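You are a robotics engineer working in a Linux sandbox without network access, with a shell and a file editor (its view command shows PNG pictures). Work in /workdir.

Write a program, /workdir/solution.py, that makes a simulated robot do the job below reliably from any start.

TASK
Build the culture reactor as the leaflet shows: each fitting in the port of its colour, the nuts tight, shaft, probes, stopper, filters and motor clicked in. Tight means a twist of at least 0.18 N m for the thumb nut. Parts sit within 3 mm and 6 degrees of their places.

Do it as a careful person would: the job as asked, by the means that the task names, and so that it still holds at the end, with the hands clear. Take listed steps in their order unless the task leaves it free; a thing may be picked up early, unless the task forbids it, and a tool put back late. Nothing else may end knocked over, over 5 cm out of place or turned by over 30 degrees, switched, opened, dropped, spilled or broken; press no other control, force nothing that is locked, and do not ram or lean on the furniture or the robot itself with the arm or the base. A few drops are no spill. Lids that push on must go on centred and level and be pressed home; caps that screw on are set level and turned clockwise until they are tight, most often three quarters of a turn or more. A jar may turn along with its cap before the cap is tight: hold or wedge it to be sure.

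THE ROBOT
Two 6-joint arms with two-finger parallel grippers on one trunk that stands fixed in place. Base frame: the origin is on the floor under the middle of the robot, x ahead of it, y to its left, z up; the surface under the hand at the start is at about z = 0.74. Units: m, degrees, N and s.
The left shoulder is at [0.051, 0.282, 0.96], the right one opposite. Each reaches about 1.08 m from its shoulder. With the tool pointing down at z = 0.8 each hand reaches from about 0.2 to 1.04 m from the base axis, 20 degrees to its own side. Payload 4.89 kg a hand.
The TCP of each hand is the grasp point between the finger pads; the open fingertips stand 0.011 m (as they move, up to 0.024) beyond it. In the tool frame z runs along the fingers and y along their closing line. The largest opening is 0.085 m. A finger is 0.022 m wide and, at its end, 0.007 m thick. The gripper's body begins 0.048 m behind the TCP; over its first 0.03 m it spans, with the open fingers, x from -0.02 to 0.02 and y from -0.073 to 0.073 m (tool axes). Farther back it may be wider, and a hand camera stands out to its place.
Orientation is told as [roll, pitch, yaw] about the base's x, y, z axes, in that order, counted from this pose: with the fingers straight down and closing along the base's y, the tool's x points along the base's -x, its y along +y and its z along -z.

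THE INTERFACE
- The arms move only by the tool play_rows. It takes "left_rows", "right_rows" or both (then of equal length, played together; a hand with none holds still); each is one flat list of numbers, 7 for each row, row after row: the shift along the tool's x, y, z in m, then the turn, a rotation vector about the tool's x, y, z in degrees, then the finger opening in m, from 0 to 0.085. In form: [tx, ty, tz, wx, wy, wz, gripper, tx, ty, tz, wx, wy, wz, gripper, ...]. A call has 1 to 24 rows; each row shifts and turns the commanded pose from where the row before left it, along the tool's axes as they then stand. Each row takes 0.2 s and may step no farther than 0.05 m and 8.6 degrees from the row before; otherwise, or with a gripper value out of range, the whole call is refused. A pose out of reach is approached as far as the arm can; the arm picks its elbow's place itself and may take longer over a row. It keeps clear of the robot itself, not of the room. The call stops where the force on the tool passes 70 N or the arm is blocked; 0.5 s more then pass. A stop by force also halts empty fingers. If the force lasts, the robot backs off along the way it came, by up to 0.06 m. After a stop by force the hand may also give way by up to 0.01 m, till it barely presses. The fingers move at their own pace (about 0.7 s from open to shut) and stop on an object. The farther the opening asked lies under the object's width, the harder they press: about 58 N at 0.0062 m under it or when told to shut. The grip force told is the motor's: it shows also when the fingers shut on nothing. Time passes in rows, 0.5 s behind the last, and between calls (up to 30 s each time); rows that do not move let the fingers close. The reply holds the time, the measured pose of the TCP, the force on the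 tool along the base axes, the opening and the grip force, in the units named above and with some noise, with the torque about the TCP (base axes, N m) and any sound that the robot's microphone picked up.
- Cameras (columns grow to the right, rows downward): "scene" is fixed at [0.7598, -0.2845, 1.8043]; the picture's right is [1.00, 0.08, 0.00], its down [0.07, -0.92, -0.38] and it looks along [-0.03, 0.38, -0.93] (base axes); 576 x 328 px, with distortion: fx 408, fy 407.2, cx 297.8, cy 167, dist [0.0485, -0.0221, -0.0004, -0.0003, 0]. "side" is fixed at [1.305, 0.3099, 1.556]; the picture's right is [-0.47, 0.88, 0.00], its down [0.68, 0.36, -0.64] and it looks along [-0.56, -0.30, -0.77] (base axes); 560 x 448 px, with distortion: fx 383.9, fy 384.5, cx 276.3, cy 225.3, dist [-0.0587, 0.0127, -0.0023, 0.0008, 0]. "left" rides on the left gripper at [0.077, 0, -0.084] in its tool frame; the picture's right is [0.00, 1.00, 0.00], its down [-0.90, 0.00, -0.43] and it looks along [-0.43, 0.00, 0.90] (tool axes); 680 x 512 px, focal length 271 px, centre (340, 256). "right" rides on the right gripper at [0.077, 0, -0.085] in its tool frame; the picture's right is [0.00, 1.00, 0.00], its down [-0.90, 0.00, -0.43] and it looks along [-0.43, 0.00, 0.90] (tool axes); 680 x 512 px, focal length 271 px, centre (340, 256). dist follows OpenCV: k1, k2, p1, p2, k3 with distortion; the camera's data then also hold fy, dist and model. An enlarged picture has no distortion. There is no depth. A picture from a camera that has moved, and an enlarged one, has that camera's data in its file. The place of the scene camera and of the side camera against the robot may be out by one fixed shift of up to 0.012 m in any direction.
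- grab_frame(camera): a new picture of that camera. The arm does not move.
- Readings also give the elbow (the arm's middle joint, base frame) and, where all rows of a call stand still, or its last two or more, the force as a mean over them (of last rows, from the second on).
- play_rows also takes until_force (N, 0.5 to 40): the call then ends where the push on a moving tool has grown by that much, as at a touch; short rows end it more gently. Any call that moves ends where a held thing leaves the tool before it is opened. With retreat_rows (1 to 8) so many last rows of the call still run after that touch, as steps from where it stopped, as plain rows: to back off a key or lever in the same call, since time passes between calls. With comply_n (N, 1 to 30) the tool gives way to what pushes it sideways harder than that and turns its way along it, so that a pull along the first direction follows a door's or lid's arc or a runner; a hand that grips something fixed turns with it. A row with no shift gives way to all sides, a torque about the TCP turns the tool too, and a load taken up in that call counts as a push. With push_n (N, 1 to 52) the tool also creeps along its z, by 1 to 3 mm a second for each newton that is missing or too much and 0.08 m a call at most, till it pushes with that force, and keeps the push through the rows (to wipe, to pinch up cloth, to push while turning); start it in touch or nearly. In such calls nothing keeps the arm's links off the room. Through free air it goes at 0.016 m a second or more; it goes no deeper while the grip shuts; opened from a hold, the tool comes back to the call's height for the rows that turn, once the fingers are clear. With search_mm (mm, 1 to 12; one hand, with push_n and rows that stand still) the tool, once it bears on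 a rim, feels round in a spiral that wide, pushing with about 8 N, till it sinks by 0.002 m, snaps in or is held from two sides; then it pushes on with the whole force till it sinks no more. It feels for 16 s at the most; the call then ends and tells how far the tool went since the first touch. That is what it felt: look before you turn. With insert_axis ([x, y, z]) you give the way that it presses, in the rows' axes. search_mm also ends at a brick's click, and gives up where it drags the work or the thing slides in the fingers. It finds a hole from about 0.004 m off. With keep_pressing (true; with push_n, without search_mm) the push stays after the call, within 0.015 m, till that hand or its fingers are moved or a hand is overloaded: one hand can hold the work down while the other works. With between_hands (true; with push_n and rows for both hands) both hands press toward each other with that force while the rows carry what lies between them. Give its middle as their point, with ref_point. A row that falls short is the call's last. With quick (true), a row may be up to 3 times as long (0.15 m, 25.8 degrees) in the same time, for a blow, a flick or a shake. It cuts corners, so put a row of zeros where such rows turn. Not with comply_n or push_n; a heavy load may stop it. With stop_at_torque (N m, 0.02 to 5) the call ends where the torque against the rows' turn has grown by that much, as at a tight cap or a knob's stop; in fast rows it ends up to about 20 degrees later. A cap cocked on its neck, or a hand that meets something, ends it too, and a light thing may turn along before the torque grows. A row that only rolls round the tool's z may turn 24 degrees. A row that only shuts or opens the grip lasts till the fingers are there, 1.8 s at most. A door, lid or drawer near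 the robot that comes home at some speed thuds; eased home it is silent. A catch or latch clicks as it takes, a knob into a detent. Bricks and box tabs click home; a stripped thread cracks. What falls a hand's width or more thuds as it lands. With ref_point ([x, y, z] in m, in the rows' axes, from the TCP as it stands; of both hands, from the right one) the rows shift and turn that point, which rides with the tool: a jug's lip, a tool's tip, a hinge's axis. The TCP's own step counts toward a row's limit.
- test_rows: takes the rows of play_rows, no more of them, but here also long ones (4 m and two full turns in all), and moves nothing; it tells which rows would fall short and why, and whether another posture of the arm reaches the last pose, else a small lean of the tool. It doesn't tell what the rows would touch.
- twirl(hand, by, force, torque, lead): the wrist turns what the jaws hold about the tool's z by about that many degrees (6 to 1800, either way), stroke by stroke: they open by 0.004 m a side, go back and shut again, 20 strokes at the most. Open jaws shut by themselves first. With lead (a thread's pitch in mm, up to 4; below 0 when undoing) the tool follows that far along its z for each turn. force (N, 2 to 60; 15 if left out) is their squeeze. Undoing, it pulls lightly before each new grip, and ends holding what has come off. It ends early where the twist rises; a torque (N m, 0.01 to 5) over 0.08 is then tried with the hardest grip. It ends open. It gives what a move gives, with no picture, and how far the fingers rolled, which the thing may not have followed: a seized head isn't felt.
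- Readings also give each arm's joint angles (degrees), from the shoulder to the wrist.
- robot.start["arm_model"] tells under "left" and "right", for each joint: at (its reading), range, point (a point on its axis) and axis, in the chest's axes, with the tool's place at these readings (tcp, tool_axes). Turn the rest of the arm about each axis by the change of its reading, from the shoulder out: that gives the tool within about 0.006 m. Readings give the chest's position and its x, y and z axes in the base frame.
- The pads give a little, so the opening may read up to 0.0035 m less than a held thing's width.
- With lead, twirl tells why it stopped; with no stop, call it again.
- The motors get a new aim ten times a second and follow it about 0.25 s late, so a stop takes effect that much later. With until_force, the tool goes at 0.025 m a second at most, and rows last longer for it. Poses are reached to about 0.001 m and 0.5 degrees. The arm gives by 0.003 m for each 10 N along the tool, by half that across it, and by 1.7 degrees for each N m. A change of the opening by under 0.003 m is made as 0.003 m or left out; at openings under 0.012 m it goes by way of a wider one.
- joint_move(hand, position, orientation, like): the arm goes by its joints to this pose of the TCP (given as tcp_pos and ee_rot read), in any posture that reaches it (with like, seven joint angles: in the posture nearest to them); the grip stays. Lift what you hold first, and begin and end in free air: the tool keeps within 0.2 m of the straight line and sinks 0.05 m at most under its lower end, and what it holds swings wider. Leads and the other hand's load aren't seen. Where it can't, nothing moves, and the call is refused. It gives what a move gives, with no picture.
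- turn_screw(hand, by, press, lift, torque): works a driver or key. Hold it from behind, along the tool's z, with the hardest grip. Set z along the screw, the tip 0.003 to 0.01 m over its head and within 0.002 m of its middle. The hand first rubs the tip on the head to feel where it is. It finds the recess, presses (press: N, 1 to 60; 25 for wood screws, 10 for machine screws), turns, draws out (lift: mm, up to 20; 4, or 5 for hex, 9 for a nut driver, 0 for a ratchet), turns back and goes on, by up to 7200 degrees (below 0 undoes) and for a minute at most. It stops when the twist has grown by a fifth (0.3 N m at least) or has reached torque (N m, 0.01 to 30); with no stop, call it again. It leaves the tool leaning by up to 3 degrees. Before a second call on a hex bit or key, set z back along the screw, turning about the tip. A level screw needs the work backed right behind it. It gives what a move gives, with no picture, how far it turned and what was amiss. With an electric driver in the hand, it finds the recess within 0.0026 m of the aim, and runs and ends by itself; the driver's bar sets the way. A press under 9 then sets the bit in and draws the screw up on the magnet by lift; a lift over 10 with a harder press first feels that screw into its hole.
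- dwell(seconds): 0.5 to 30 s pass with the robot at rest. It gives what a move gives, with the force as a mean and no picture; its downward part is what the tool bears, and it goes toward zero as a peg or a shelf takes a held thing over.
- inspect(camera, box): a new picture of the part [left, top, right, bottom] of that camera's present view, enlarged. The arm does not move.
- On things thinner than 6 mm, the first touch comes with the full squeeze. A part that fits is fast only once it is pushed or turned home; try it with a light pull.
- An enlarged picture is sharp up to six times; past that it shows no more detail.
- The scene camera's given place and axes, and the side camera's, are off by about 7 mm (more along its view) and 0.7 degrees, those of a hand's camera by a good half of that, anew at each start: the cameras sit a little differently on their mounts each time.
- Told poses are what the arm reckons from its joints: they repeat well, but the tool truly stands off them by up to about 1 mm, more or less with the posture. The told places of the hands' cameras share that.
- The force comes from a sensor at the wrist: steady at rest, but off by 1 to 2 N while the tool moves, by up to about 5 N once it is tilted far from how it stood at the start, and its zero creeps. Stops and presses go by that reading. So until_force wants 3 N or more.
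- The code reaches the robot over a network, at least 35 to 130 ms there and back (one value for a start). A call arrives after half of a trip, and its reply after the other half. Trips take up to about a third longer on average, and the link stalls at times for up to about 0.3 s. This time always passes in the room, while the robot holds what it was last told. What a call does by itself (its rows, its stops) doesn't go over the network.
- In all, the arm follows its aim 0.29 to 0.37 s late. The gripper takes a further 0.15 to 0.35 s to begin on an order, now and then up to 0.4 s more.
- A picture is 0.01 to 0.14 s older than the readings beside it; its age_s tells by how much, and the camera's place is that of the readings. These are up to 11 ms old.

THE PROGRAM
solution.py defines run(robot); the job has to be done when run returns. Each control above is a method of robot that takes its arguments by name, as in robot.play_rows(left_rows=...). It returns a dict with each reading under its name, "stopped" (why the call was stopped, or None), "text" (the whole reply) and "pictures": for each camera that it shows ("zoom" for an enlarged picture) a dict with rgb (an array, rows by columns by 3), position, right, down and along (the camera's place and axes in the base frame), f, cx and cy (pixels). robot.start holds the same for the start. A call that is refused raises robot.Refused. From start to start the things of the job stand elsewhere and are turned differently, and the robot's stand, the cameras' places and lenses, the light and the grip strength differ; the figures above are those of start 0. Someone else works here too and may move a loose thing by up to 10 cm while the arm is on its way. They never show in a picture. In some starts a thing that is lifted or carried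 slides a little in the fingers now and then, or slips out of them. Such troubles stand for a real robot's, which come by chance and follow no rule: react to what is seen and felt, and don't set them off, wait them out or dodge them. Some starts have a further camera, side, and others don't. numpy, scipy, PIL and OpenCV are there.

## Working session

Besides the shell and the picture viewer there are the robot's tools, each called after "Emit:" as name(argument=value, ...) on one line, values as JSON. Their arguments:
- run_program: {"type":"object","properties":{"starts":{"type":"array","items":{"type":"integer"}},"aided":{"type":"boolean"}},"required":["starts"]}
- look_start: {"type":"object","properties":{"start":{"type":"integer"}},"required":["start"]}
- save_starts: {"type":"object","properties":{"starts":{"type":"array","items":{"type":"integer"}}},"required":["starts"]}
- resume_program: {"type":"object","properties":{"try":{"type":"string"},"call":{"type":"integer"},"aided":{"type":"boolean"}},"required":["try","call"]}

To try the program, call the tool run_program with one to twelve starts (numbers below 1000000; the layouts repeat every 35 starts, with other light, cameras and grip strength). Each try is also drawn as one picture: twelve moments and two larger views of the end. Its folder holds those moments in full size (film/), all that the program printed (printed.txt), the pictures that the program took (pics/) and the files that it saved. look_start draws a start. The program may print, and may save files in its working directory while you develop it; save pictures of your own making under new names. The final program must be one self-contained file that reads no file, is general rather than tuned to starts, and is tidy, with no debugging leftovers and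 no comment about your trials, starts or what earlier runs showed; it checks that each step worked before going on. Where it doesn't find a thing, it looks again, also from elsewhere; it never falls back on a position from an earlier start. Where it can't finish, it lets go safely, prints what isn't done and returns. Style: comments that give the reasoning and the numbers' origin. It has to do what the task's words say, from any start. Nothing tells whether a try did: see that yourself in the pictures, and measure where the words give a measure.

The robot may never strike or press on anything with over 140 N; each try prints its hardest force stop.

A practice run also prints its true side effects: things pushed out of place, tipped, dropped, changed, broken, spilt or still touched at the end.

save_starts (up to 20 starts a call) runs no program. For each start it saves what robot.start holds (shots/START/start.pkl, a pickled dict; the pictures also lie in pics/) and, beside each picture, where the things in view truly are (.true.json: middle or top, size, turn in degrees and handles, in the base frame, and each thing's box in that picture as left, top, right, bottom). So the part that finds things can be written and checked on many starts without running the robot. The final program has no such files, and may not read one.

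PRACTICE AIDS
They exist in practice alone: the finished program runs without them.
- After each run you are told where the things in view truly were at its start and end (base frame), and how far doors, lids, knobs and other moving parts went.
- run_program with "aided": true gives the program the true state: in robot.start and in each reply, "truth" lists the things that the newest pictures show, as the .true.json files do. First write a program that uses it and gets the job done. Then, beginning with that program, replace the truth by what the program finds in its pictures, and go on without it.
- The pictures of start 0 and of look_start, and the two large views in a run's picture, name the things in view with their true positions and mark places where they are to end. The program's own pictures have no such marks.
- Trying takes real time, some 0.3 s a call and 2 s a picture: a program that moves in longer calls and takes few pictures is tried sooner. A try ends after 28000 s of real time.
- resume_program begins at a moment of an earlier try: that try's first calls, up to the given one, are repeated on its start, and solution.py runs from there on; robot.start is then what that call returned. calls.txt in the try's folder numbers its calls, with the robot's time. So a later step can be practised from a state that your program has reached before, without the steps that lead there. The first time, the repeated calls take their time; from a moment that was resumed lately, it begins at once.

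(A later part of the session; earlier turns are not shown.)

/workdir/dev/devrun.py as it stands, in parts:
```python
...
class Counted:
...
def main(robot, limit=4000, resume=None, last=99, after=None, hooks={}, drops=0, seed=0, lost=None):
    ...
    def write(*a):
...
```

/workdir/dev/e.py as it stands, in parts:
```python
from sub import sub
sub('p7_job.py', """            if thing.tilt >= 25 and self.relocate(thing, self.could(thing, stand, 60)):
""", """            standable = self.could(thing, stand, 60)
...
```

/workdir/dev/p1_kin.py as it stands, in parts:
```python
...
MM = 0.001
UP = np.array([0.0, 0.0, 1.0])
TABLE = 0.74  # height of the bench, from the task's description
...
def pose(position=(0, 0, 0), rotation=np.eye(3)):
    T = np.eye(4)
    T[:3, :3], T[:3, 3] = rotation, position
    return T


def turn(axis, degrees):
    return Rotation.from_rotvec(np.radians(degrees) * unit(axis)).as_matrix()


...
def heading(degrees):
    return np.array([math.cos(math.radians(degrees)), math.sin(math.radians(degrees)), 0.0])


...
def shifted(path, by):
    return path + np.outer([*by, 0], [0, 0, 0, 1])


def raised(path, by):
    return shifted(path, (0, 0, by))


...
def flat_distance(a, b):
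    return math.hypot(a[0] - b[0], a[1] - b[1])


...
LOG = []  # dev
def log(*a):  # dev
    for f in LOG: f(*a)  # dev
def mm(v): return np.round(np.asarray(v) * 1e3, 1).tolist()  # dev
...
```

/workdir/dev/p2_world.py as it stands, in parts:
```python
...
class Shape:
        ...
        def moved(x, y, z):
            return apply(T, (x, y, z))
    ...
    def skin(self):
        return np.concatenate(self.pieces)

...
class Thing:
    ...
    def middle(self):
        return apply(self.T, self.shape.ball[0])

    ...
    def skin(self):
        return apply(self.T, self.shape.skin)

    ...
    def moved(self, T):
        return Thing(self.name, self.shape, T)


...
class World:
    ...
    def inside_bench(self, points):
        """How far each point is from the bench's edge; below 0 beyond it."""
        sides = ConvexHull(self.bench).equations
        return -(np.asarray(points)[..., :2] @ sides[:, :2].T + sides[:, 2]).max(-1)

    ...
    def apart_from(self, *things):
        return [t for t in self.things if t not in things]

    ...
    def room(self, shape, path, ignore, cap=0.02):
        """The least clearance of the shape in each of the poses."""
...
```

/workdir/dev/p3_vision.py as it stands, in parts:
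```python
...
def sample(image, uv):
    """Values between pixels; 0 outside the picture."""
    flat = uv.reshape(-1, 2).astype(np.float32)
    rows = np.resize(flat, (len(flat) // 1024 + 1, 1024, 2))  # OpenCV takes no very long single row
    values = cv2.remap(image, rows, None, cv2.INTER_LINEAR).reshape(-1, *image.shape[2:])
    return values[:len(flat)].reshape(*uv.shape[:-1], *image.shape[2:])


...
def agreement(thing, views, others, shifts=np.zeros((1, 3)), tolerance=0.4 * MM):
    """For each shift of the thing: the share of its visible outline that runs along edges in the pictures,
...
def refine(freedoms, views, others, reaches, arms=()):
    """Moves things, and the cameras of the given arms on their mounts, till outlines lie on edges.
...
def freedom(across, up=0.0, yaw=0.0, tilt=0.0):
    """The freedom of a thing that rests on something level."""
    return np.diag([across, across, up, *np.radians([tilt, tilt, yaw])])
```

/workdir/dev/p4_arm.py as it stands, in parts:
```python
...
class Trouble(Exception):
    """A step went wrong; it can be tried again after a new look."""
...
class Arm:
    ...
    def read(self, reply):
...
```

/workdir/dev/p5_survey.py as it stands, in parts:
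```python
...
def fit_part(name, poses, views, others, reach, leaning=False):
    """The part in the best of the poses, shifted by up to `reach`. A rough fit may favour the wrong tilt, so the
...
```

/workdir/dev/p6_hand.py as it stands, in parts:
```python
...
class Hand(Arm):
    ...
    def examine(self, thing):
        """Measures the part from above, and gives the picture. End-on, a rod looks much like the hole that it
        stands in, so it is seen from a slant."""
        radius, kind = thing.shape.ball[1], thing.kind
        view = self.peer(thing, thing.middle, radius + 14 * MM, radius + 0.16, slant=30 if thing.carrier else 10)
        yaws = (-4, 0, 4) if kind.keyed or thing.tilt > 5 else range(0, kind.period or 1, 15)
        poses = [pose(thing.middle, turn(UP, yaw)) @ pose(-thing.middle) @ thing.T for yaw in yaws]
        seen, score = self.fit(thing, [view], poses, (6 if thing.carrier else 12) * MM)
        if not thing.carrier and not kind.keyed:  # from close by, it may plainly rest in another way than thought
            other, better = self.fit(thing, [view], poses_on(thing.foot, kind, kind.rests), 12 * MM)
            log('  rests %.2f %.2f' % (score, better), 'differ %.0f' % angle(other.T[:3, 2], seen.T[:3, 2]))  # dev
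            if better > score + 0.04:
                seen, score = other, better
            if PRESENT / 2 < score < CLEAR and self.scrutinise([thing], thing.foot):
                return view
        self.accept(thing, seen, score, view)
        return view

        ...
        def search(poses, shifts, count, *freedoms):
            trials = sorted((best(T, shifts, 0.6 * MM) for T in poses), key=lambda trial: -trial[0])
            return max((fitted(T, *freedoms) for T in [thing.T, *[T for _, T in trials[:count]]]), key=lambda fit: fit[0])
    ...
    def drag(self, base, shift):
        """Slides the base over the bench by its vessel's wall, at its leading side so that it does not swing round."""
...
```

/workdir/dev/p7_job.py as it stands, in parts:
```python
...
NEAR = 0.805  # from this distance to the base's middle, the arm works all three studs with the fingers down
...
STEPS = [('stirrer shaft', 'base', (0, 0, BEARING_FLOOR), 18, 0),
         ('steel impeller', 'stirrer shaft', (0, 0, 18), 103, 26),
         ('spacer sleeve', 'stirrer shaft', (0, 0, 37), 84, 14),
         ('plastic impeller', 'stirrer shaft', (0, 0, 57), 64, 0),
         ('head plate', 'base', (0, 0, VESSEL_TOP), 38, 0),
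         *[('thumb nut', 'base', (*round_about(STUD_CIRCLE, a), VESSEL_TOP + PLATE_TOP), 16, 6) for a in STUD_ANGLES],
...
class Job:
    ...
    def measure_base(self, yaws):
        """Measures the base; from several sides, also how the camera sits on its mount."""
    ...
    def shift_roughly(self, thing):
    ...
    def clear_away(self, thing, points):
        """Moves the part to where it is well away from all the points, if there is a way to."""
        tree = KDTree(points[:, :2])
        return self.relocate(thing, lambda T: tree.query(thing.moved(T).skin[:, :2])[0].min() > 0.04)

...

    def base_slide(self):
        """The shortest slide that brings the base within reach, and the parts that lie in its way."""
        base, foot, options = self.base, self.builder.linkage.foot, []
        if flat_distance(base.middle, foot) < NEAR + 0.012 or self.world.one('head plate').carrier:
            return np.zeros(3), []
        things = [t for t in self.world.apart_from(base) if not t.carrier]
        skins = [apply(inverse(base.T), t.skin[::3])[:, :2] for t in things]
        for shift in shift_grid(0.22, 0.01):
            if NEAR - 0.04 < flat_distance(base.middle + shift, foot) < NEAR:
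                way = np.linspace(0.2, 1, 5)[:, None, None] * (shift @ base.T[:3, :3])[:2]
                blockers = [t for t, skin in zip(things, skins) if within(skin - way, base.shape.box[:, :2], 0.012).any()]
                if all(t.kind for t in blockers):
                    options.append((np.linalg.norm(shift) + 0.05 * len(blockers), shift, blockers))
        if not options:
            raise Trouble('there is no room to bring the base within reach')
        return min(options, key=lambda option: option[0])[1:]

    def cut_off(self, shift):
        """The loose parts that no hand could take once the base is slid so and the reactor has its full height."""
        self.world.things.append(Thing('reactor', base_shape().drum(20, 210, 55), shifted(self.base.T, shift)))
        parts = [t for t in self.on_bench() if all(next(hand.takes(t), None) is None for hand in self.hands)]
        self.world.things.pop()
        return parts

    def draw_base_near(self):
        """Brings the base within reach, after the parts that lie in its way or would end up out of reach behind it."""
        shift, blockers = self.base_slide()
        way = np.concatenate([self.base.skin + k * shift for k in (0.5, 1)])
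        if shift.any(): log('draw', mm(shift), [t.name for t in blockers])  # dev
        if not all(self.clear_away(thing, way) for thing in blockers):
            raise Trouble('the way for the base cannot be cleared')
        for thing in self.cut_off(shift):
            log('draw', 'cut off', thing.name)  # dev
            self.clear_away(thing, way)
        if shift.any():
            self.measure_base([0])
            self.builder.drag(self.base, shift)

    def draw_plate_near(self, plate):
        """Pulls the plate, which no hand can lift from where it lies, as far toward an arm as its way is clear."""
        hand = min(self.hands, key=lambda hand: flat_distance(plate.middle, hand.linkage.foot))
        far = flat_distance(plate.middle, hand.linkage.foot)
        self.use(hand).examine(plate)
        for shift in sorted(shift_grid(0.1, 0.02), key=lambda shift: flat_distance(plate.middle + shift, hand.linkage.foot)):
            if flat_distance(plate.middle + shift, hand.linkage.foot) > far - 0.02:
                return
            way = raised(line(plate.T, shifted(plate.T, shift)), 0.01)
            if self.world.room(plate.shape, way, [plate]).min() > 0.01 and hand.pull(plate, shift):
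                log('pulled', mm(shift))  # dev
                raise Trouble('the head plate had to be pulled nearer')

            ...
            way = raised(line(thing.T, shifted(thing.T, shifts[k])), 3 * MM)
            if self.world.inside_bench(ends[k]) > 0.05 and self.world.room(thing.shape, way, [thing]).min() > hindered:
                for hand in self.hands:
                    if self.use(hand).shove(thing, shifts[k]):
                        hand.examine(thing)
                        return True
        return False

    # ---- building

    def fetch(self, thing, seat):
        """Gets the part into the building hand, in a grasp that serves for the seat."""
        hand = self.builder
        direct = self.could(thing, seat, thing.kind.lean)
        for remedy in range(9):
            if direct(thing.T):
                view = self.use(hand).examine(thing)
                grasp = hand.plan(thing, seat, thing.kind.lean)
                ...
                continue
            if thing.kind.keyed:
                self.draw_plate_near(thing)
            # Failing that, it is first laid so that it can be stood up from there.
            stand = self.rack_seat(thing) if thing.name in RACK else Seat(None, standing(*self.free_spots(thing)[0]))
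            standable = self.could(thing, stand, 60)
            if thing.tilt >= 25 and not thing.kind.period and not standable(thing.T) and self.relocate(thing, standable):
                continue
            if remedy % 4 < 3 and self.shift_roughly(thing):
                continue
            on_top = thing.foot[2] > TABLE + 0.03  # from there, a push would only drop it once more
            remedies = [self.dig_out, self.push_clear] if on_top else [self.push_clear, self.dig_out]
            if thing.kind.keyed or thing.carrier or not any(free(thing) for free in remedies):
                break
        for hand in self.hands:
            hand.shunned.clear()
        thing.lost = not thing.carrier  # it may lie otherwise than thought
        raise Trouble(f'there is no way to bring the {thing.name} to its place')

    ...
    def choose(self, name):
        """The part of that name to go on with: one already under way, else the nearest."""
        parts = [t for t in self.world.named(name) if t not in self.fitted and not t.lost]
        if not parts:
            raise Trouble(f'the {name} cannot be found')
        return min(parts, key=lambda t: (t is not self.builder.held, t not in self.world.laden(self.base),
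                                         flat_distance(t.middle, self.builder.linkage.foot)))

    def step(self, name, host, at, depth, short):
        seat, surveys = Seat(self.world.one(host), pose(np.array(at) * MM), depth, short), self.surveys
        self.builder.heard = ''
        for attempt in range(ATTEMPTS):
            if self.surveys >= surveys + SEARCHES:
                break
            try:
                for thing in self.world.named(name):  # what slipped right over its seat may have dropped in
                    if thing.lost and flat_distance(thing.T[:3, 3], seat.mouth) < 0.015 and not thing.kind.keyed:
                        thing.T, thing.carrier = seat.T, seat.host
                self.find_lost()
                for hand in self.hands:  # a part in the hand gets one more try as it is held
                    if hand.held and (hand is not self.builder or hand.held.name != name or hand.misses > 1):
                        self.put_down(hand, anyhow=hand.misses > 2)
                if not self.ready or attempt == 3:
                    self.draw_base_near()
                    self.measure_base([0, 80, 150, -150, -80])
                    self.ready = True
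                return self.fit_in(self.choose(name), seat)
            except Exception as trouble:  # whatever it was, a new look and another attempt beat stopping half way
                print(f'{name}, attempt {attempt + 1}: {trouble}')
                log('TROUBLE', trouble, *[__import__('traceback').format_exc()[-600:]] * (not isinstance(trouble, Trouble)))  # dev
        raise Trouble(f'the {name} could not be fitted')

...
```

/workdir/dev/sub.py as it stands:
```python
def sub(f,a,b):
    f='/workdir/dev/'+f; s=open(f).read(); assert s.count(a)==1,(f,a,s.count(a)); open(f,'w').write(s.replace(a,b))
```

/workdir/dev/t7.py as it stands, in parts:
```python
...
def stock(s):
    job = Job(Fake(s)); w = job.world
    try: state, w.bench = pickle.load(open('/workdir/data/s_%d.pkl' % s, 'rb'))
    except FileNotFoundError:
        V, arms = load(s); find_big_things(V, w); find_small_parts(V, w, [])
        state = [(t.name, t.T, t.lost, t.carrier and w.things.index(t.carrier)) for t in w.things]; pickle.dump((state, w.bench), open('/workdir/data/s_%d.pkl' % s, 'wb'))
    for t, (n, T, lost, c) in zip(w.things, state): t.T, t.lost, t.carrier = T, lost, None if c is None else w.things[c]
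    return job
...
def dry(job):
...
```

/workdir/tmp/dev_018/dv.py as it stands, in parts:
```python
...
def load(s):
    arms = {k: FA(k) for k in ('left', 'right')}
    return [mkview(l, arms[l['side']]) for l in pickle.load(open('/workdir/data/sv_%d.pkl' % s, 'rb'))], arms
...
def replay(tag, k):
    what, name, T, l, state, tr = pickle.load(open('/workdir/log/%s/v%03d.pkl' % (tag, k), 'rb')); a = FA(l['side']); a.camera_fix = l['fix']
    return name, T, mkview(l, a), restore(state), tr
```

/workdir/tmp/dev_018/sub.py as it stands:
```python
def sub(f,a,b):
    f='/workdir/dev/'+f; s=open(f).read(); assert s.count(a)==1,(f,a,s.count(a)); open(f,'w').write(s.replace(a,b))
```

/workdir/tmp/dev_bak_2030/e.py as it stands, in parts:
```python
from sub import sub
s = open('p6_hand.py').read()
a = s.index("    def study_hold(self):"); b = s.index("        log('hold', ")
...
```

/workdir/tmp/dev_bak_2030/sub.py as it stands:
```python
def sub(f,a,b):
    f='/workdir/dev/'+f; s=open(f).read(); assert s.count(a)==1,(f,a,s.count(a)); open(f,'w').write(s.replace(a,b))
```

```bash
cd /workdir/dev; cat > e1.py <<'EOF'
from sub import sub
import re
s = open('p7_job.py').read()
a, b = s.index('    def draw_base_near(self):'), s.index('    def draw_plate_near(self, plate):')
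s = s[:a] + '''    def set_up_base(self):
        """Brings the base within reach and measures it. First go the parts that lie in its way, and those that
        would end up out of reach behind it."""
        stuck = []
        for _ in range(12):
            shift, blockers = self.base_slide(stuck)
            way = np.concatenate([self.base.skin + k * shift for k in (0.5, 1)])
            if shift.any(): log('draw', mm(shift), [t.name for t in blockers])  # dev
            if blockers:
                if not self.clear_away(blockers[0], way) and not self.loosen(blockers[0]):
                    stuck.append(blockers[0])
                continue
            for thing in self.cut_off(shift):
                log('draw', 'cut off', thing.name)  # dev
                self.clear_away(thing, way)
            if shift.any():
                self.measure_base([0])
                self.builder.drag(self.base, shift)
            self.measure_base([0, 80, 150, -150, -80])
            self.ready = self.base_near()  # a slide may end early
            if self.ready:
                return
        raise Trouble('the base cannot be brought within reach')

''' + s[b:]
open('p7_job.py', 'w').write(s)
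sub('p7_job.py', '''    def base_slide(self):
        """The shortest slide that brings the base within reach, and the parts that lie in its way."""
        base, foot, options = self.base, self.builder.linkage.foot, []
        if flat_distance(base.middle, foot) < NEAR + 0.012 or self.world.one('head plate').carrier:
            return np.zeros(3), []
''', '''    def base_near(self):
        """Whether the base is near enough, or has to do since the plate covers the wall by which it is slid."""
        covered = self.world.one('head plate').carrier is not None
        return covered or flat_distance(self.base.middle, self.builder.linkage.foot) < NEAR + 0.012

    def base_slide(self, stuck):
        """The shortest slide that brings the base within reach past the stuck parts, and the parts in its way."""
        base, foot, options = self.base, self.builder.linkage.foot, []
        if self.base_near():
            return np.zeros(3), []
''')
sub('p7_job.py', "if all(t.kind for t in blockers):", "if all(t.kind and t not in stuck for t in blockers):")
sub('p7_job.py', '''                    self.draw_base_near()
                    self.measure_base([0, 80, 150, -150, -80])
                    self.ready = True
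''', '''                    self.set_up_base()
''')
sub('p7_job.py', '''            if remedy % 4 < 3 and self.shift_roughly(thing):
                continue
            on_top = thing.foot[2] > TABLE + 0.03  # from there, a push would only drop it once more
            remedies = [self.dig_out, self.push_clear] if on_top else [self.push_clear, self.dig_out]
            if thing.kind.keyed or thing.carrier or not any(free(thing) for free in remedies):
                break
''', '''            if not self.loosen(thing, lift=remedy % 4 < 3):
                break
''')
sub('p7_job.py', '''    # ---- building
''', '''    def loosen(self, thing, lift=True):
        """Changes how an awkward part lies, or what lies round it. Tells whether anything could be done."""
        on_top = thing.foot[2] > TABLE + 0.03  # from there, a push would only drop it once more
        remedies = [self.dig_out, self.push_clear] if on_top else [self.push_clear, self.dig_out]
        remedies = [self.shift_roughly] * lift + remedies * (not thing.kind.keyed and not thing.carrier)
        return any(free(thing) for free in remedies)

    # ---- building
''')
EOF
./py e1.py; cat fake.py; cat > t36.py <<'EOF'
"""Monte Carlo of displaced parts, offline: seed, count"""
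from t7 import *
import p7_job, random, copy
ALL = p7_job.STEPS[:]; p7_job.ATTEMPTS = 1
def prefix(s, n):
    f = '/workdir/tmp/pre_%d_%d.pkl' % (s, n)
    if not os.path.exists(f):
        job = stock(s); p7_job.STEPS[:] = []; p1_kin.LOG[:] = []; dry(job); p7_job.STEPS[:] = ALL
        for k, st in enumerate(ALL):
            pickle.dump(job, open('/workdir/tmp/pre_%d_%d.pkl' % (s, k), 'wb'))
            with contextlib.redirect_stdout(io.StringIO()): job.step(*st)
    job = pickle.load(open(f, 'rb'))
    for t in job.world.things:
        if t.name in KINDS: t.kind = KINDS[t.name]; t.shape = t.kind.shape
    return job
def case(s, n, seed, verbose=False):
    rng = random.Random(seed); job = prefix(s, n); w = job.world
    if n: t = job.choose(ALL[n][0])
    else:
        b = job.base_slide([])[1]
        if not b: return
        t = rng.choice(b)
    for _ in range(100):
        T = pose(t.middle + rng.uniform(.04, .1) * heading(rng.uniform(0, 360)), turn(UP, rng.uniform(-20, 20))) @ pose(-t.middle) @ t.T
        sk = t.moved(T).skin; others = np.concatenate([o.skin[:, :2] for o in w.apart_from(t)])
        if KDTree(others).query(sk[:, :2])[0].min() > .008 and w.inside_bench(sk).min() > .01 and w.room(t.shape, raised(T[None], .01), [t])[0] > .005: break
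    else: return
    t.T = T; out = []; t0 = time.process_time(); at = mm(t.middle[:2]); far = [round(flat_distance(t.middle, h.linkage.foot), 2) for h in job.hands]
    p1_kin.LOG[:] = [lambda *a: out.append('%s %s' % (a[0][:5], str(a[1])[:40 if a[0] == 'TROUBLE' else 6]) + (a[-1] if a[0] == 'TROUBLE' and len(a) > 2 else '')) if a[0].strip() in ('relocate', 'TROUBLE', 'pick', 'shoved', 'pulled', 'put down') else None]
    ok = False
    for _ in range(3):
        try:
            with contextlib.redirect_stdout(io.StringIO()): job.step(*ALL[n])
            ok = True; break
        except Trouble as e:
            if 'pulled' not in ' '.join(out[-3:]) and 'pulle' not in ' '.join(out[-3:]): break
            t.lost = False
    print('ok  ' if ok else 'FAIL', (s, n, seed), t.name, at, far, 'cpu %.0f' % (time.process_time() - t0), ' | '.join(out), flush=True)
    return job, t
job = stock(0); p7_job.STEPS[:] = []; dry(job); p7_job.STEPS[:] = ALL
def pull(s, plate, shift, f=Hand.pull):
    r = f(s, plate, shift)
    if r: plate.T = shifted(plate.T, shift)
    return r
Hand.pull = pull
if __name__ == '__main__':
    if sys.argv[1][0] == '(':
        for a in sys.argv[1:]: case(*eval(a))
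    else:
        rng = random.Random(sys.argv[1])
        for s in eval(sys.argv[2]):
            for n in [0, 4, *rng.sample([1, 2, 3, 5, 6, 7, 8, 9, 15, 16, 17], int(sys.argv[3]))]: case(s, n, rng.randrange(1000))
EOF
cat py; nohup env OMP_NUM_THREADS=1 python t36.py a "range(0,35,2)" 5 > ../tmp/mc0.txt 2>&1 & nohup env OMP_NUM_THREADS=1 python t36.py b "range(1,35,2)" 5 > ../tmp/mc1.txt 2>&1 & sleep 240; cat /workdir/tmp/mc0.txt /workdir/tmp/mc1.txt | cut -c1-200
```

```text
"""stub robot: checks row limits and reach only"""
import pickle
from p1_kin import *
class Fake:
    class Refused(Exception): pass
    def __init__(s, start=0):
        s.start = pickle.load(open('/workdir/shots/%d/start.pkl' % start, 'rb')); s.r = {k: v for k, v in s.start.items() if k != 'pictures'}; s.r['stopped'] = None; s.r['text'] = ''
        s.T = {h: pose(s.r[h + '_tcp_pos'], Rotation.from_euler('xyz', s.r[h + '_ee_rot'], degrees=True).as_matrix() @ FINGERS_DOWN) for h in ('left', 'right')}; s.n = 0; s.width = 0
    def play_rows(s, **k):
        if 'stop_at_torque' in k: return dict(s.r, stopped='torque')
        for h, sg in (('left', 1), ('right', -1)):
            if h + '_rows' in k:
                rows = np.reshape(k[h + '_rows'], (-1, 7)); assert 1 <= len(rows) <= 24
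                for r in rows:
                    assert np.linalg.norm(r[:3]) <= .05 and np.linalg.norm(r[3:6]) <= (24 if np.abs(r[[0, 1, 2, 3, 4]]).max() == 0 else 8.6) and 0 <= r[6] <= .085, r
                    s.T[h] = s.T[h] @ pose(r[:3], Rotation.from_rotvec(r[3:6], degrees=True).as_matrix()); s.n += 1
                    q = Linkage((.06, .42 * sg, .96)).joints(s.T[h])[0][0]; assert q[2] > .1 and abs(q[5]) < 2.97, q
                s.r[h + '_tcp_pos'] = s.T[h][:3, 3]; s.r[h + '_ee_rot'] = Rotation.from_matrix(s.T[h][:3, :3] @ FINGERS_DOWN).as_euler('xyz', degrees=True); s.r[h + '_opening'] = r[6] or s.width; s.r[h + '_wrist_torque'] = [0, 0, 0 if r[6] else .5]
        return dict(s.r)
    def inspect(s, camera, box): return dict(pictures=dict(zoom=s.start['pictures'][camera]))
    def twirl(s, **k): return dict(s.r, stopped='torque')
#!/bin/bash
OMP_NUM_THREADS=1 OPENBLAS_NUM_THREADS=1 PYTHONPATH=/workdir/dev:$PYTHONPATH exec timeout ${T:-560} python "$@"
ok   (0, 4, 570) head plate [1077.0, 70.7] [1.08, 1.13] cpu 0 pick head p
ok   (0, 6, 394) thumb nut [745.4, 314.3] [0.69, 1.0] cpu 1 pick thumb 
ok   (0, 15, 993) filter [417.7, 132.1] [0.46, 0.66] cpu 1 pick filter
ok   (0, 2, 730) spacer sleeve [833.2, 274.2] [0.79, 1.04] cpu 1 pick spacer
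ok   (0, 3, 900) plastic impeller [538.5, 289.7] [0.5, 0.86] cpu 1 pick plasti
ok   (0, 17, 828) motor [644.2, -220.1] [0.87, 0.62] cpu 5 reloc motor | pick motor
ok   (2, 0, 790) blanking stopper [837.8, 250.4] [0.8, 1.03] cpu 6 reloc blanki | pick stirre
ok   (2, 4, 985) head plate [922.4, 427.1] [0.86, 1.21] cpu 0 pick head p
ok   (2, 1, 821) steel impeller [884.2, 292.6] [0.83, 1.09] cpu 1 pick steel 
ok   (2, 6, 976) thumb nut [857.2, 242.0] [0.82, 1.04] cpu 3 reloc thumb  | pick thumb 
ok   (2, 16, 41) filter [620.5, 221.3] [0.59, 0.85] cpu 1 pick filter
ok   (2, 15, 424) filter [584.3, 29.2] [0.65, 0.69] cpu 1 pick filter
ok   (2, 17, 420) motor [802.5, -179.1] [0.95, 0.78] cpu 6 reloc motor | pick motor
ok   (4, 0, 845) thumb nut [836.5, 218.9] [0.8, 1.01] cpu 4 reloc thumb  | pick stirre
ok   (4, 4, 597) head plate [1132.0, 310.6] [1.08, 1.3] cpu 1 pulle [-100. | TROUB the head plate had to be pulled nearer | pick head p
ok   (4, 5, 768) thumb nut [657.3, 217.1] [0.63, 0.87] cpu 1 pick thumb 
ok   (4, 9, 768) blanking stopper [471.4, 61.5] [0.55, 0.63] cpu 1 pick blanki
ok   (4, 1, 967) steel impeller [660.6, 146.5] [0.66, 0.83] cpu 1 pick steel 
ok   (4, 7, 3) thumb nut [788.0, 325.1] [0.73, 1.04] cpu 1 pick thumb 
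ok   (4, 15, 454) filter [548.4, -62.5] [0.69, 0.61] cpu 1 pick filter
ok   (6, 4, 375) head plate [975.0, 25.2] [1.0, 1.02] cpu 0 pick head p
ok   (6, 5, 273) thumb nut [692.7, -252.8] [0.92, 0.65] cpu 1 pick thumb 
ok   (6, 6, 439) thumb nut [683.5, 137.6] [0.68, 0.84] cpu 1 pick thumb 
ok   (6, 9, 514) blanking stopper [347.7, -236.5] [0.72, 0.34] cpu 4 reloc blanki | pick blanki
ok   (6, 1, 613) steel impeller [535.2, 98.3] [0.57, 0.7] cpu 1 pick steel 
ok   (6, 16, 63) filter [715.3, 201.7] [0.69, 0.9] cpu 1 pick filter
ok   (8, 4, 173) head plate [1032.6, 292.7] [0.98, 1.21] cpu 0 pick head p
ok   (8, 9, 575) blanking stopper [648.3, 252.3] [0.61, 0.89] cpu 1 pick blanki
ok   (8, 15, 912) filter [577.5, -26.2] [0.68, 0.65] cpu 1 pick filter
ok   (8, 1, 506) steel impeller [845.6, 474.1] [0.79, 1.19] cpu 0 pick steel 
ok   (8, 17, 254) motor [988.5, -37.8] [1.04, 1.0] cpu 2 reloc motor | pick motor
ok   (8, 16, 446) filter [676.9, 268.1] [0.64, 0.92] cpu 1 pick filter
ok   (10, 0, 183) motor [670.1, 227.9] [0.64, 0.89] cpu 2 pick stirre
ok   (10, 4, 672) head plate [1054.3, 393.5] [0.99, 1.28] cpu 0 pick head p
ok   (10, 5, 931) thumb nut [662.6, 334.5] [0.61, 0.97] cpu 1 pick thumb 
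ok   (10, 3, 293) plastic impeller [634.7, 150.5] [0.63, 0.81] cpu 1 pick plasti
ok   (10, 8, 648) drive coupling [549.7, -168.1] [0.77, 0.55] cpu 0 pick drive 
ok   (10, 17, 155) motor [797.4, 396.7] [0.74, 1.1] cpu 4 reloc motor | pick motor
ok   (10, 16, 252) filter [630.8, -211.7] [0.85, 0.61] cpu 1 pick filter
ok   (12, 4, 70) head plate [1003.0, 282.9] [0.95, 1.18] cpu 0 pick head p
ok   (12, 15, 251) filter [516.1, 195.0] [0.51, 0.77] cpu 1 pick filter
ok   (12, 16, 319) filter [547.5, -204.6] [0.79, 0.53] cpu 1 pick filter
ok   (12, 6, 605) thumb nut [920.2, 463.1] [0.86, 1.23] cpu 0 pick thumb 
ok   (12, 3, 641) plastic impeller [576.1, -127.4] [0.75, 0.59] cpu 1 pick plasti
ok   (12, 2, 803) spacer sleeve [615.5, 245.3] [0.58, 0.87] cpu 1 pick spacer
ok   (1, 0, 875) motor [681.0, 108.2] [0.69, 0.82] cpu 8 reloc thumb  | reloc motor | pick stirre
ok   (1, 4, 793) head plate [1024.6, 198.4] [0.99, 1.15] cpu 0 pick head p
ok   (1, 2, 586) spacer sleeve [791.4, 285.4] [0.74, 1.02] cpu 1 pick spacer
ok   (1, 15, 993) filter [594.9, 20.2] [0.67, 0.69] cpu 1 pick filter
ok   (1, 16, 661) filter [740.1, -303.2] [0.99, 0.69] cpu 2 reloc filter | pick filter
ok   (1, 3, 591) plastic impeller [536.2, 29.6] [0.62, 0.65] cpu 1 pick plasti
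ok   (1, 8, 730) drive coupling [587.4, 175.8] [0.58, 0.8] cpu 0 pick drive 
ok   (3, 4, 123) head plate [1083.2, 398.0] [1.02, 1.31] cpu 0 pick head p
ok   (3, 2, 698) spacer sleeve [427.8, 113.9] [0.48, 0.65] cpu 1 pick spacer
ok   (3, 6, 487) thumb nut [934.3, 274.7] [0.89, 1.12] cpu 0 pick thumb 
ok   (3, 17, 206) motor [525.1, -43.2] [0.66, 0.6] cpu 6 reloc motor | pick motor
ok   (3, 3, 158) plastic impeller [699.9, 258.3] [0.66, 0.93] cpu 1 pick plasti
ok   (3, 15, 961) filter [604.1, 310.3] [0.56, 0.91] cpu 1 pick filter
ok   (5, 0, 621) plastic impeller [659.6, 254.6] [0.62, 0.9] cpu 2 pick stirre
ok   (5, 4, 239) head plate [1132.1, 403.2] [1.07, 1.35] cpu 1 pulle [-100. | TROUB the head plate had to be pulled nearer | pick head p
ok   (5, 7, 943) thumb nut [626.2, 194.9] [0.61, 0.84] cpu 1 pick thumb 
ok   (5, 3, 883) plastic impeller [937.2, 463.5] [0.88, 1.25] cpu 0 pick plasti
ok   (5, 8, 177) drive coupling [453.0, 187.1] [0.46, 0.72] cpu 0 pick drive 
ok   (5, 17, 203) motor [1009.4, -45.4] [1.06, 1.02] cpu 31 reloc motor | reloc motor | pick motor
ok   (5, 9, 763) blanking stopper [573.6, 28.2] [0.65, 0.68] cpu 5 reloc blanki | pick blanki
ok   (7, 4, 111) head plate [909.2, 360.5] [0.85, 1.15] cpu 0 pick head p
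ok   (7, 17, 83) motor [818.2, -127.8] [0.94, 0.81] cpu 5 reloc motor | pick motor
ok   (7, 6, 838) thumb nut [756.0, 478.1] [0.7, 1.14] cpu 1 pick thumb 
ok   (7, 7, 88) thumb nut [948.9, 538.6] [0.9, 1.31] cpu 1 pick thumb 
ok   (7, 2, 412) spacer sleeve [915.6, 428.7] [0.86, 1.21] cpu 1 pick spacer
ok   (7, 8, 259) drive coupling [489.5, 215.9] [0.48, 0.77] cpu 1 pick drive 
ok   (9, 4, 947) head plate [1056.4, 180.5] [1.02, 1.16] cpu 0 pick head p
ok   (9, 15, 835) filter [277.3, 5.9] [0.47, 0.48] cpu 4 reloc filter | pick filter
ok   (9, 7, 577) thumb nut [857.8, 128.1] [0.85, 0.97] cpu 1 pick thumb 
ok   (9, 8, 288) drive coupling [446.2, 200.4] [0.44, 0.73] cpu 1 pick drive 
ok   (9, 6, 895) thumb nut [879.2, 271.0] [0.83, 1.07] cpu 1 pick thumb 
ok   (9, 1, 934) steel impeller [948.5, -55.4] [1.01, 0.96] cpu 2 reloc steel  | pick steel 
```

```bash
cd /workdir/dev; for i in $(seq 56); do pgrep -f t36.py >/dev/null || break; sleep 10; done; cat ../tmp/mc0.txt ../tmp/mc1.txt | wc -l; grep -hv "^ok" ../tmp/mc0.txt ../tmp/mc1.txt | cut -c1-250; pgrep -f t36.py | wc -l
```

```text
224
0
```

```bash
cd /workdir/dev; nohup env OMP_NUM_THREADS=1 python t36.py c "list(range(0,35,2))*3" 11 > ../tmp/mc0.txt 2>&1 & nohup env OMP_NUM_THREADS=1 python t36.py d "list(range(1,35,2))*3" 11 > ../tmp/mc1.txt 2>&1 & sleep 570; cd /workdir/dev; cat ../tmp/mc0.txt ../tmp/mc1.txt | wc -l; grep -hv "^ok" ../tmp/mc0.txt ../tmp/mc1.txt | cut -c1-250; pgrep -f t36.py | wc -l
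```

```text
442
2
```

```bash
cd /workdir/log; grep -h -B1 -E "s fit filter" 02[3-6]*/log.txt | grep rests | awk '{print $3,$4,$6}' | sort -k3 -n | tr '\n' ';'; echo; grep -E "TROUBLE.*filter" 0*/log.txt | cut -d' ' -f1,3- | cut -c1-120; grep -h "confirm filter" 02[2-6]*/log.txt | awk '{print $4,$5,$6,$8}' | tr '\n' ';'
```

```text
0.61 0.61 0;0.68 0.68 0;0.68 0.68 0;0.68 0.68 0;0.70 0.70 0;0.70 0.70 0;0.70 0.70 0;0.70 0.70 0;0.70 0.70 0;0.70 0.70 0;0.70 0.70 0;0.73 0.73 0;0.73 0.73 0;0.74 0.74 0;0.75 0.75 0;0.75 0.75 0;0.75 0.75 0;0.76 0.74 0;0.77 0.77 0;0.24 0.69 47;
018_start0/log.txt:581/1048s the filter is not where it was
018_start9/log.txt:796/1350s there is no way to bring the filter to its place
018_start9/log.txt:812/1380s there is no way to bring the filter to its place
018_start9/log.txt:812/1380s there is no way to bring the filter to its place
018_start9/log.txt:812/1380s there is no way to bring the filter to its place
018_start9/log.txt:812/1380s there is no way to bring the filter to its place
019_start11/log.txt:714/1278s the filter slipped out of the fingers
019_start11/log.txt:817/1436s the filter slipped out of the fingers
019_start11/log.txt:847/1483s there is no way to bring the filter to its place
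019_start11/log.txt:847/1483s there is no way to bring the filter to its place
019_start11/log.txt:863/1539s there is no way to bring the filter to its place
019_start11/log.txt:863/1539s there is no way to bring the filter to its place
019_start11/log.txt:863/1539s there is no way to bring the filter to its place
019_start11/log.txt:863/1539s there is no way to bring the filter to its place
019_start5/log.txt:668/1142s the filter slipped out of the fingers
019_start5/log.txt:729/1232s the filter slipped out of the fingers
020_start14/log.txt:322/603s the filter is not where it was
020_start17/log.txt:275/532s the filter is not where it was
020_start17/log.txt:283/549s the filter is not where it was
020_start19/log.txt:382/726s the filter is not where it was
020_start19/log.txt:387/734s the filter is not where it was
020_start20/log.txt:353/667s the filter is not where it was
026_start1/log.txt:1339/2638s there is no way to bring the filter to its place
[0.3, 0.3, 0.3] 0.79;[0.0, -0.2, -0.4] 0.76;[0.1, 0.2, 0.5] 0.75;[0.2, 0.2, 0.3] 0.77;[0.3, 0.0, -0.2] 0.72;[0.3, 0.2, 0.1] 0.75;[-0.3, 0.0, -0.6] 0.72;[-0.3, -0.1, -0.3] 0.65;[0.0, -0.0, 0.9] 0.65;[0.2, 0.2, 0.4] 0.67;
```

```bash
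cd /workdir/dev; cat > t37.py <<'EOF'
from t7 import *
import glob, re
for f in sorted(glob.glob('../log/02[3-6]*/log.txt')):
    tag = f.split('/')[2]; prev = ''
    for l in open(f):
        m = re.search(r's fit (filter|blanking stopper|motor) .*#(\d+)', l)
        if m and 'rests' in prev:
            name, T, v, w, tr = replay(tag, int(m.group(2))); t = Thing(name, KINDS[name].shape, T); others = [o for o in w.things if o.name != name]
            flip = pose(t.middle, turn(UP, 180)) @ pose(-t.middle) @ T
            out = []
            for P in (T, flip):
                s = fit_part(name, [P], [v], others, 6 * MM); refine({s: freedom(2 * MM, 0.2 * MM, 3, 0)}, [v], others, FINE); out.append('%.2f' % agreement(s, [v], others)[0][0])
            if t.tilt > 45: print(name[:3], '/'.join(out), end='; ')
        prev = l
EOF
./py t37.py; echo; cat ../tmp/mc0.txt ../tmp/mc1.txt | wc -l; grep -hv "^ok" ../tmp/mc0.txt ../tmp/mc1.txt | cut -c1-250
```

```text
bla 0.44/0.45; fil 0.68/0.62; fil 0.69/0.40; fil 0.68/0.42; mot 0.65/0.42; bla 0.76/0.36; fil 0.66/0.61; fil 0.72/0.66; mot 0.66/0.49; mot 0.70/0.48; mot 0.70/0.51; mot 0.70/0.51; bla 0.70/0.36; mot 0.68/0.51; fil 0.75/0.66; fil 0.71/0.66; fil 0.71/0.67; fil 0.72/0.68; fil 0.71/0.67; fil 0.71/0.67; fil 0.72/0.68; fil 0.72/0.67; bla 0.74/0.38; bla 0.70/0.36; bla 0.69/0.36; bla 0.66/0.38; bla 0.59/0.33; bla 0.60/0.32; bla 0.74/0.35; fil 0.62/0.55; fil 0.75/0.66; mot 0.59/0.39; mot 0.64/0.43; mot 0.64/0.42; bla 0.71/0.35; bla 0.66/0.42; bla 0.66/0.41; bla 0.67/0.32; fil 0.75/0.67; fil 0.75/0.69; fil 0.74/0.71; mot 0.58/0.40; mot 0.64/0.45; mot 0.65/0.44; mot 0.65/0.48; bla 0.64/0.38; bla 0.73/0.38; fil 0.74/0.68; fil 0.72/0.68; mot 0.62/0.33; 
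493
```

```bash
cd /workdir/dev; cat > e1.py <<'EOF'
from sub import sub
sub('p6_hand.py', """            if better > score + 0.04:
""", """            if better > score + (0.01 if min(seen.tilt, other.tilt) > 45 else 0.04):  # a filter's two ends differ little
""")
EOF
./py e1.py; cat ../tmp/mc0.txt ../tmp/mc1.txt | wc -l; cat ../tmp/mc0.txt ../tmp/mc1.txt | awk '{for(i=1;i<=NF;i++) if($i=="cpu" && $(i+1)>25) print}' | cut -c1-220; ps aux | grep t36 | head -3
```

```text
507
ok   (6, 17, 388) motor [306.9, 53.7] [0.44, 0.53] cpu 54 reloc motor | reloc motor | pick motor
ok   (30, 17, 968) motor [871.6, -93.5] [0.96, 0.87] cpu 56 reloc motor | reloc motor | pick motor
ok   (5, 17, 374) motor [972.7, -66.0] [1.03, 0.98] cpu 45 reloc motor | reloc motor | pick motor
ok   (11, 15, 450) filter [760.7, 251.2] [0.72, 0.97] cpu 37 shove filter | pick filter
ok   (13, 17, 521) motor [871.6, -206.9] [1.03, 0.84] cpu 48 reloc motor | reloc motor | pick motor
ok   (23, 16, 598) filter [656.6, 112.9] [0.67, 0.8] cpu 41 shove filter | pick filter
ok   (23, 17, 119) motor [924.7, -33.5] [0.98, 0.95] cpu 61 reloc motor | reloc motor | pick motor
ok   (29, 9, 734) blanking stopper [651.5, 31.7] [0.71, 0.74] cpu 75 shove blanki | shove blanki | pick blanki
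agent    10697  0.0  0.0   4320  2680 ?        S    23:29   0:00 grep t36
```

```bash
pkill -f t36.py; cd /workdir/dev; cat ../tmp/mc0.txt ../tmp/mc1.txt | grep -v "^ok" | cut -c1-200; ./py t7.py 2 31 | cut -c1-250; cd /workdir; cat > solution.py <<'EOF'
import sys; sys.path.insert(0, '/workdir/dev')
import devrun
def run(robot): devrun.main(robot, 4200, drops=0.15)
EOF
```

```text
2 left cpu 29 rows 2057 draw [-30.0, 20.0, 0.0] ['blanking stopper'] | MOVE blank l 105 | draw [-30.0, 20.0, 0.0] [] | head  12 | MOVE thumb l 22 | MOVE blank l 90 | blank 45 | filte 52 | filte 30 | MOVE motor l 60
31 left cpu 44 rows 2201 draw [-70.0, 110.0, 0.0] ['steel impeller'] | MOVE steel l 0 | draw [-70.0, 110.0, 0.0] [] | draw cut off thumb nut | MOVE thumb l 45 | draw cut off filter | stirr 22 | MOVE space l 12 | head  45 | MOVE blank l 90 | blank 30 
```

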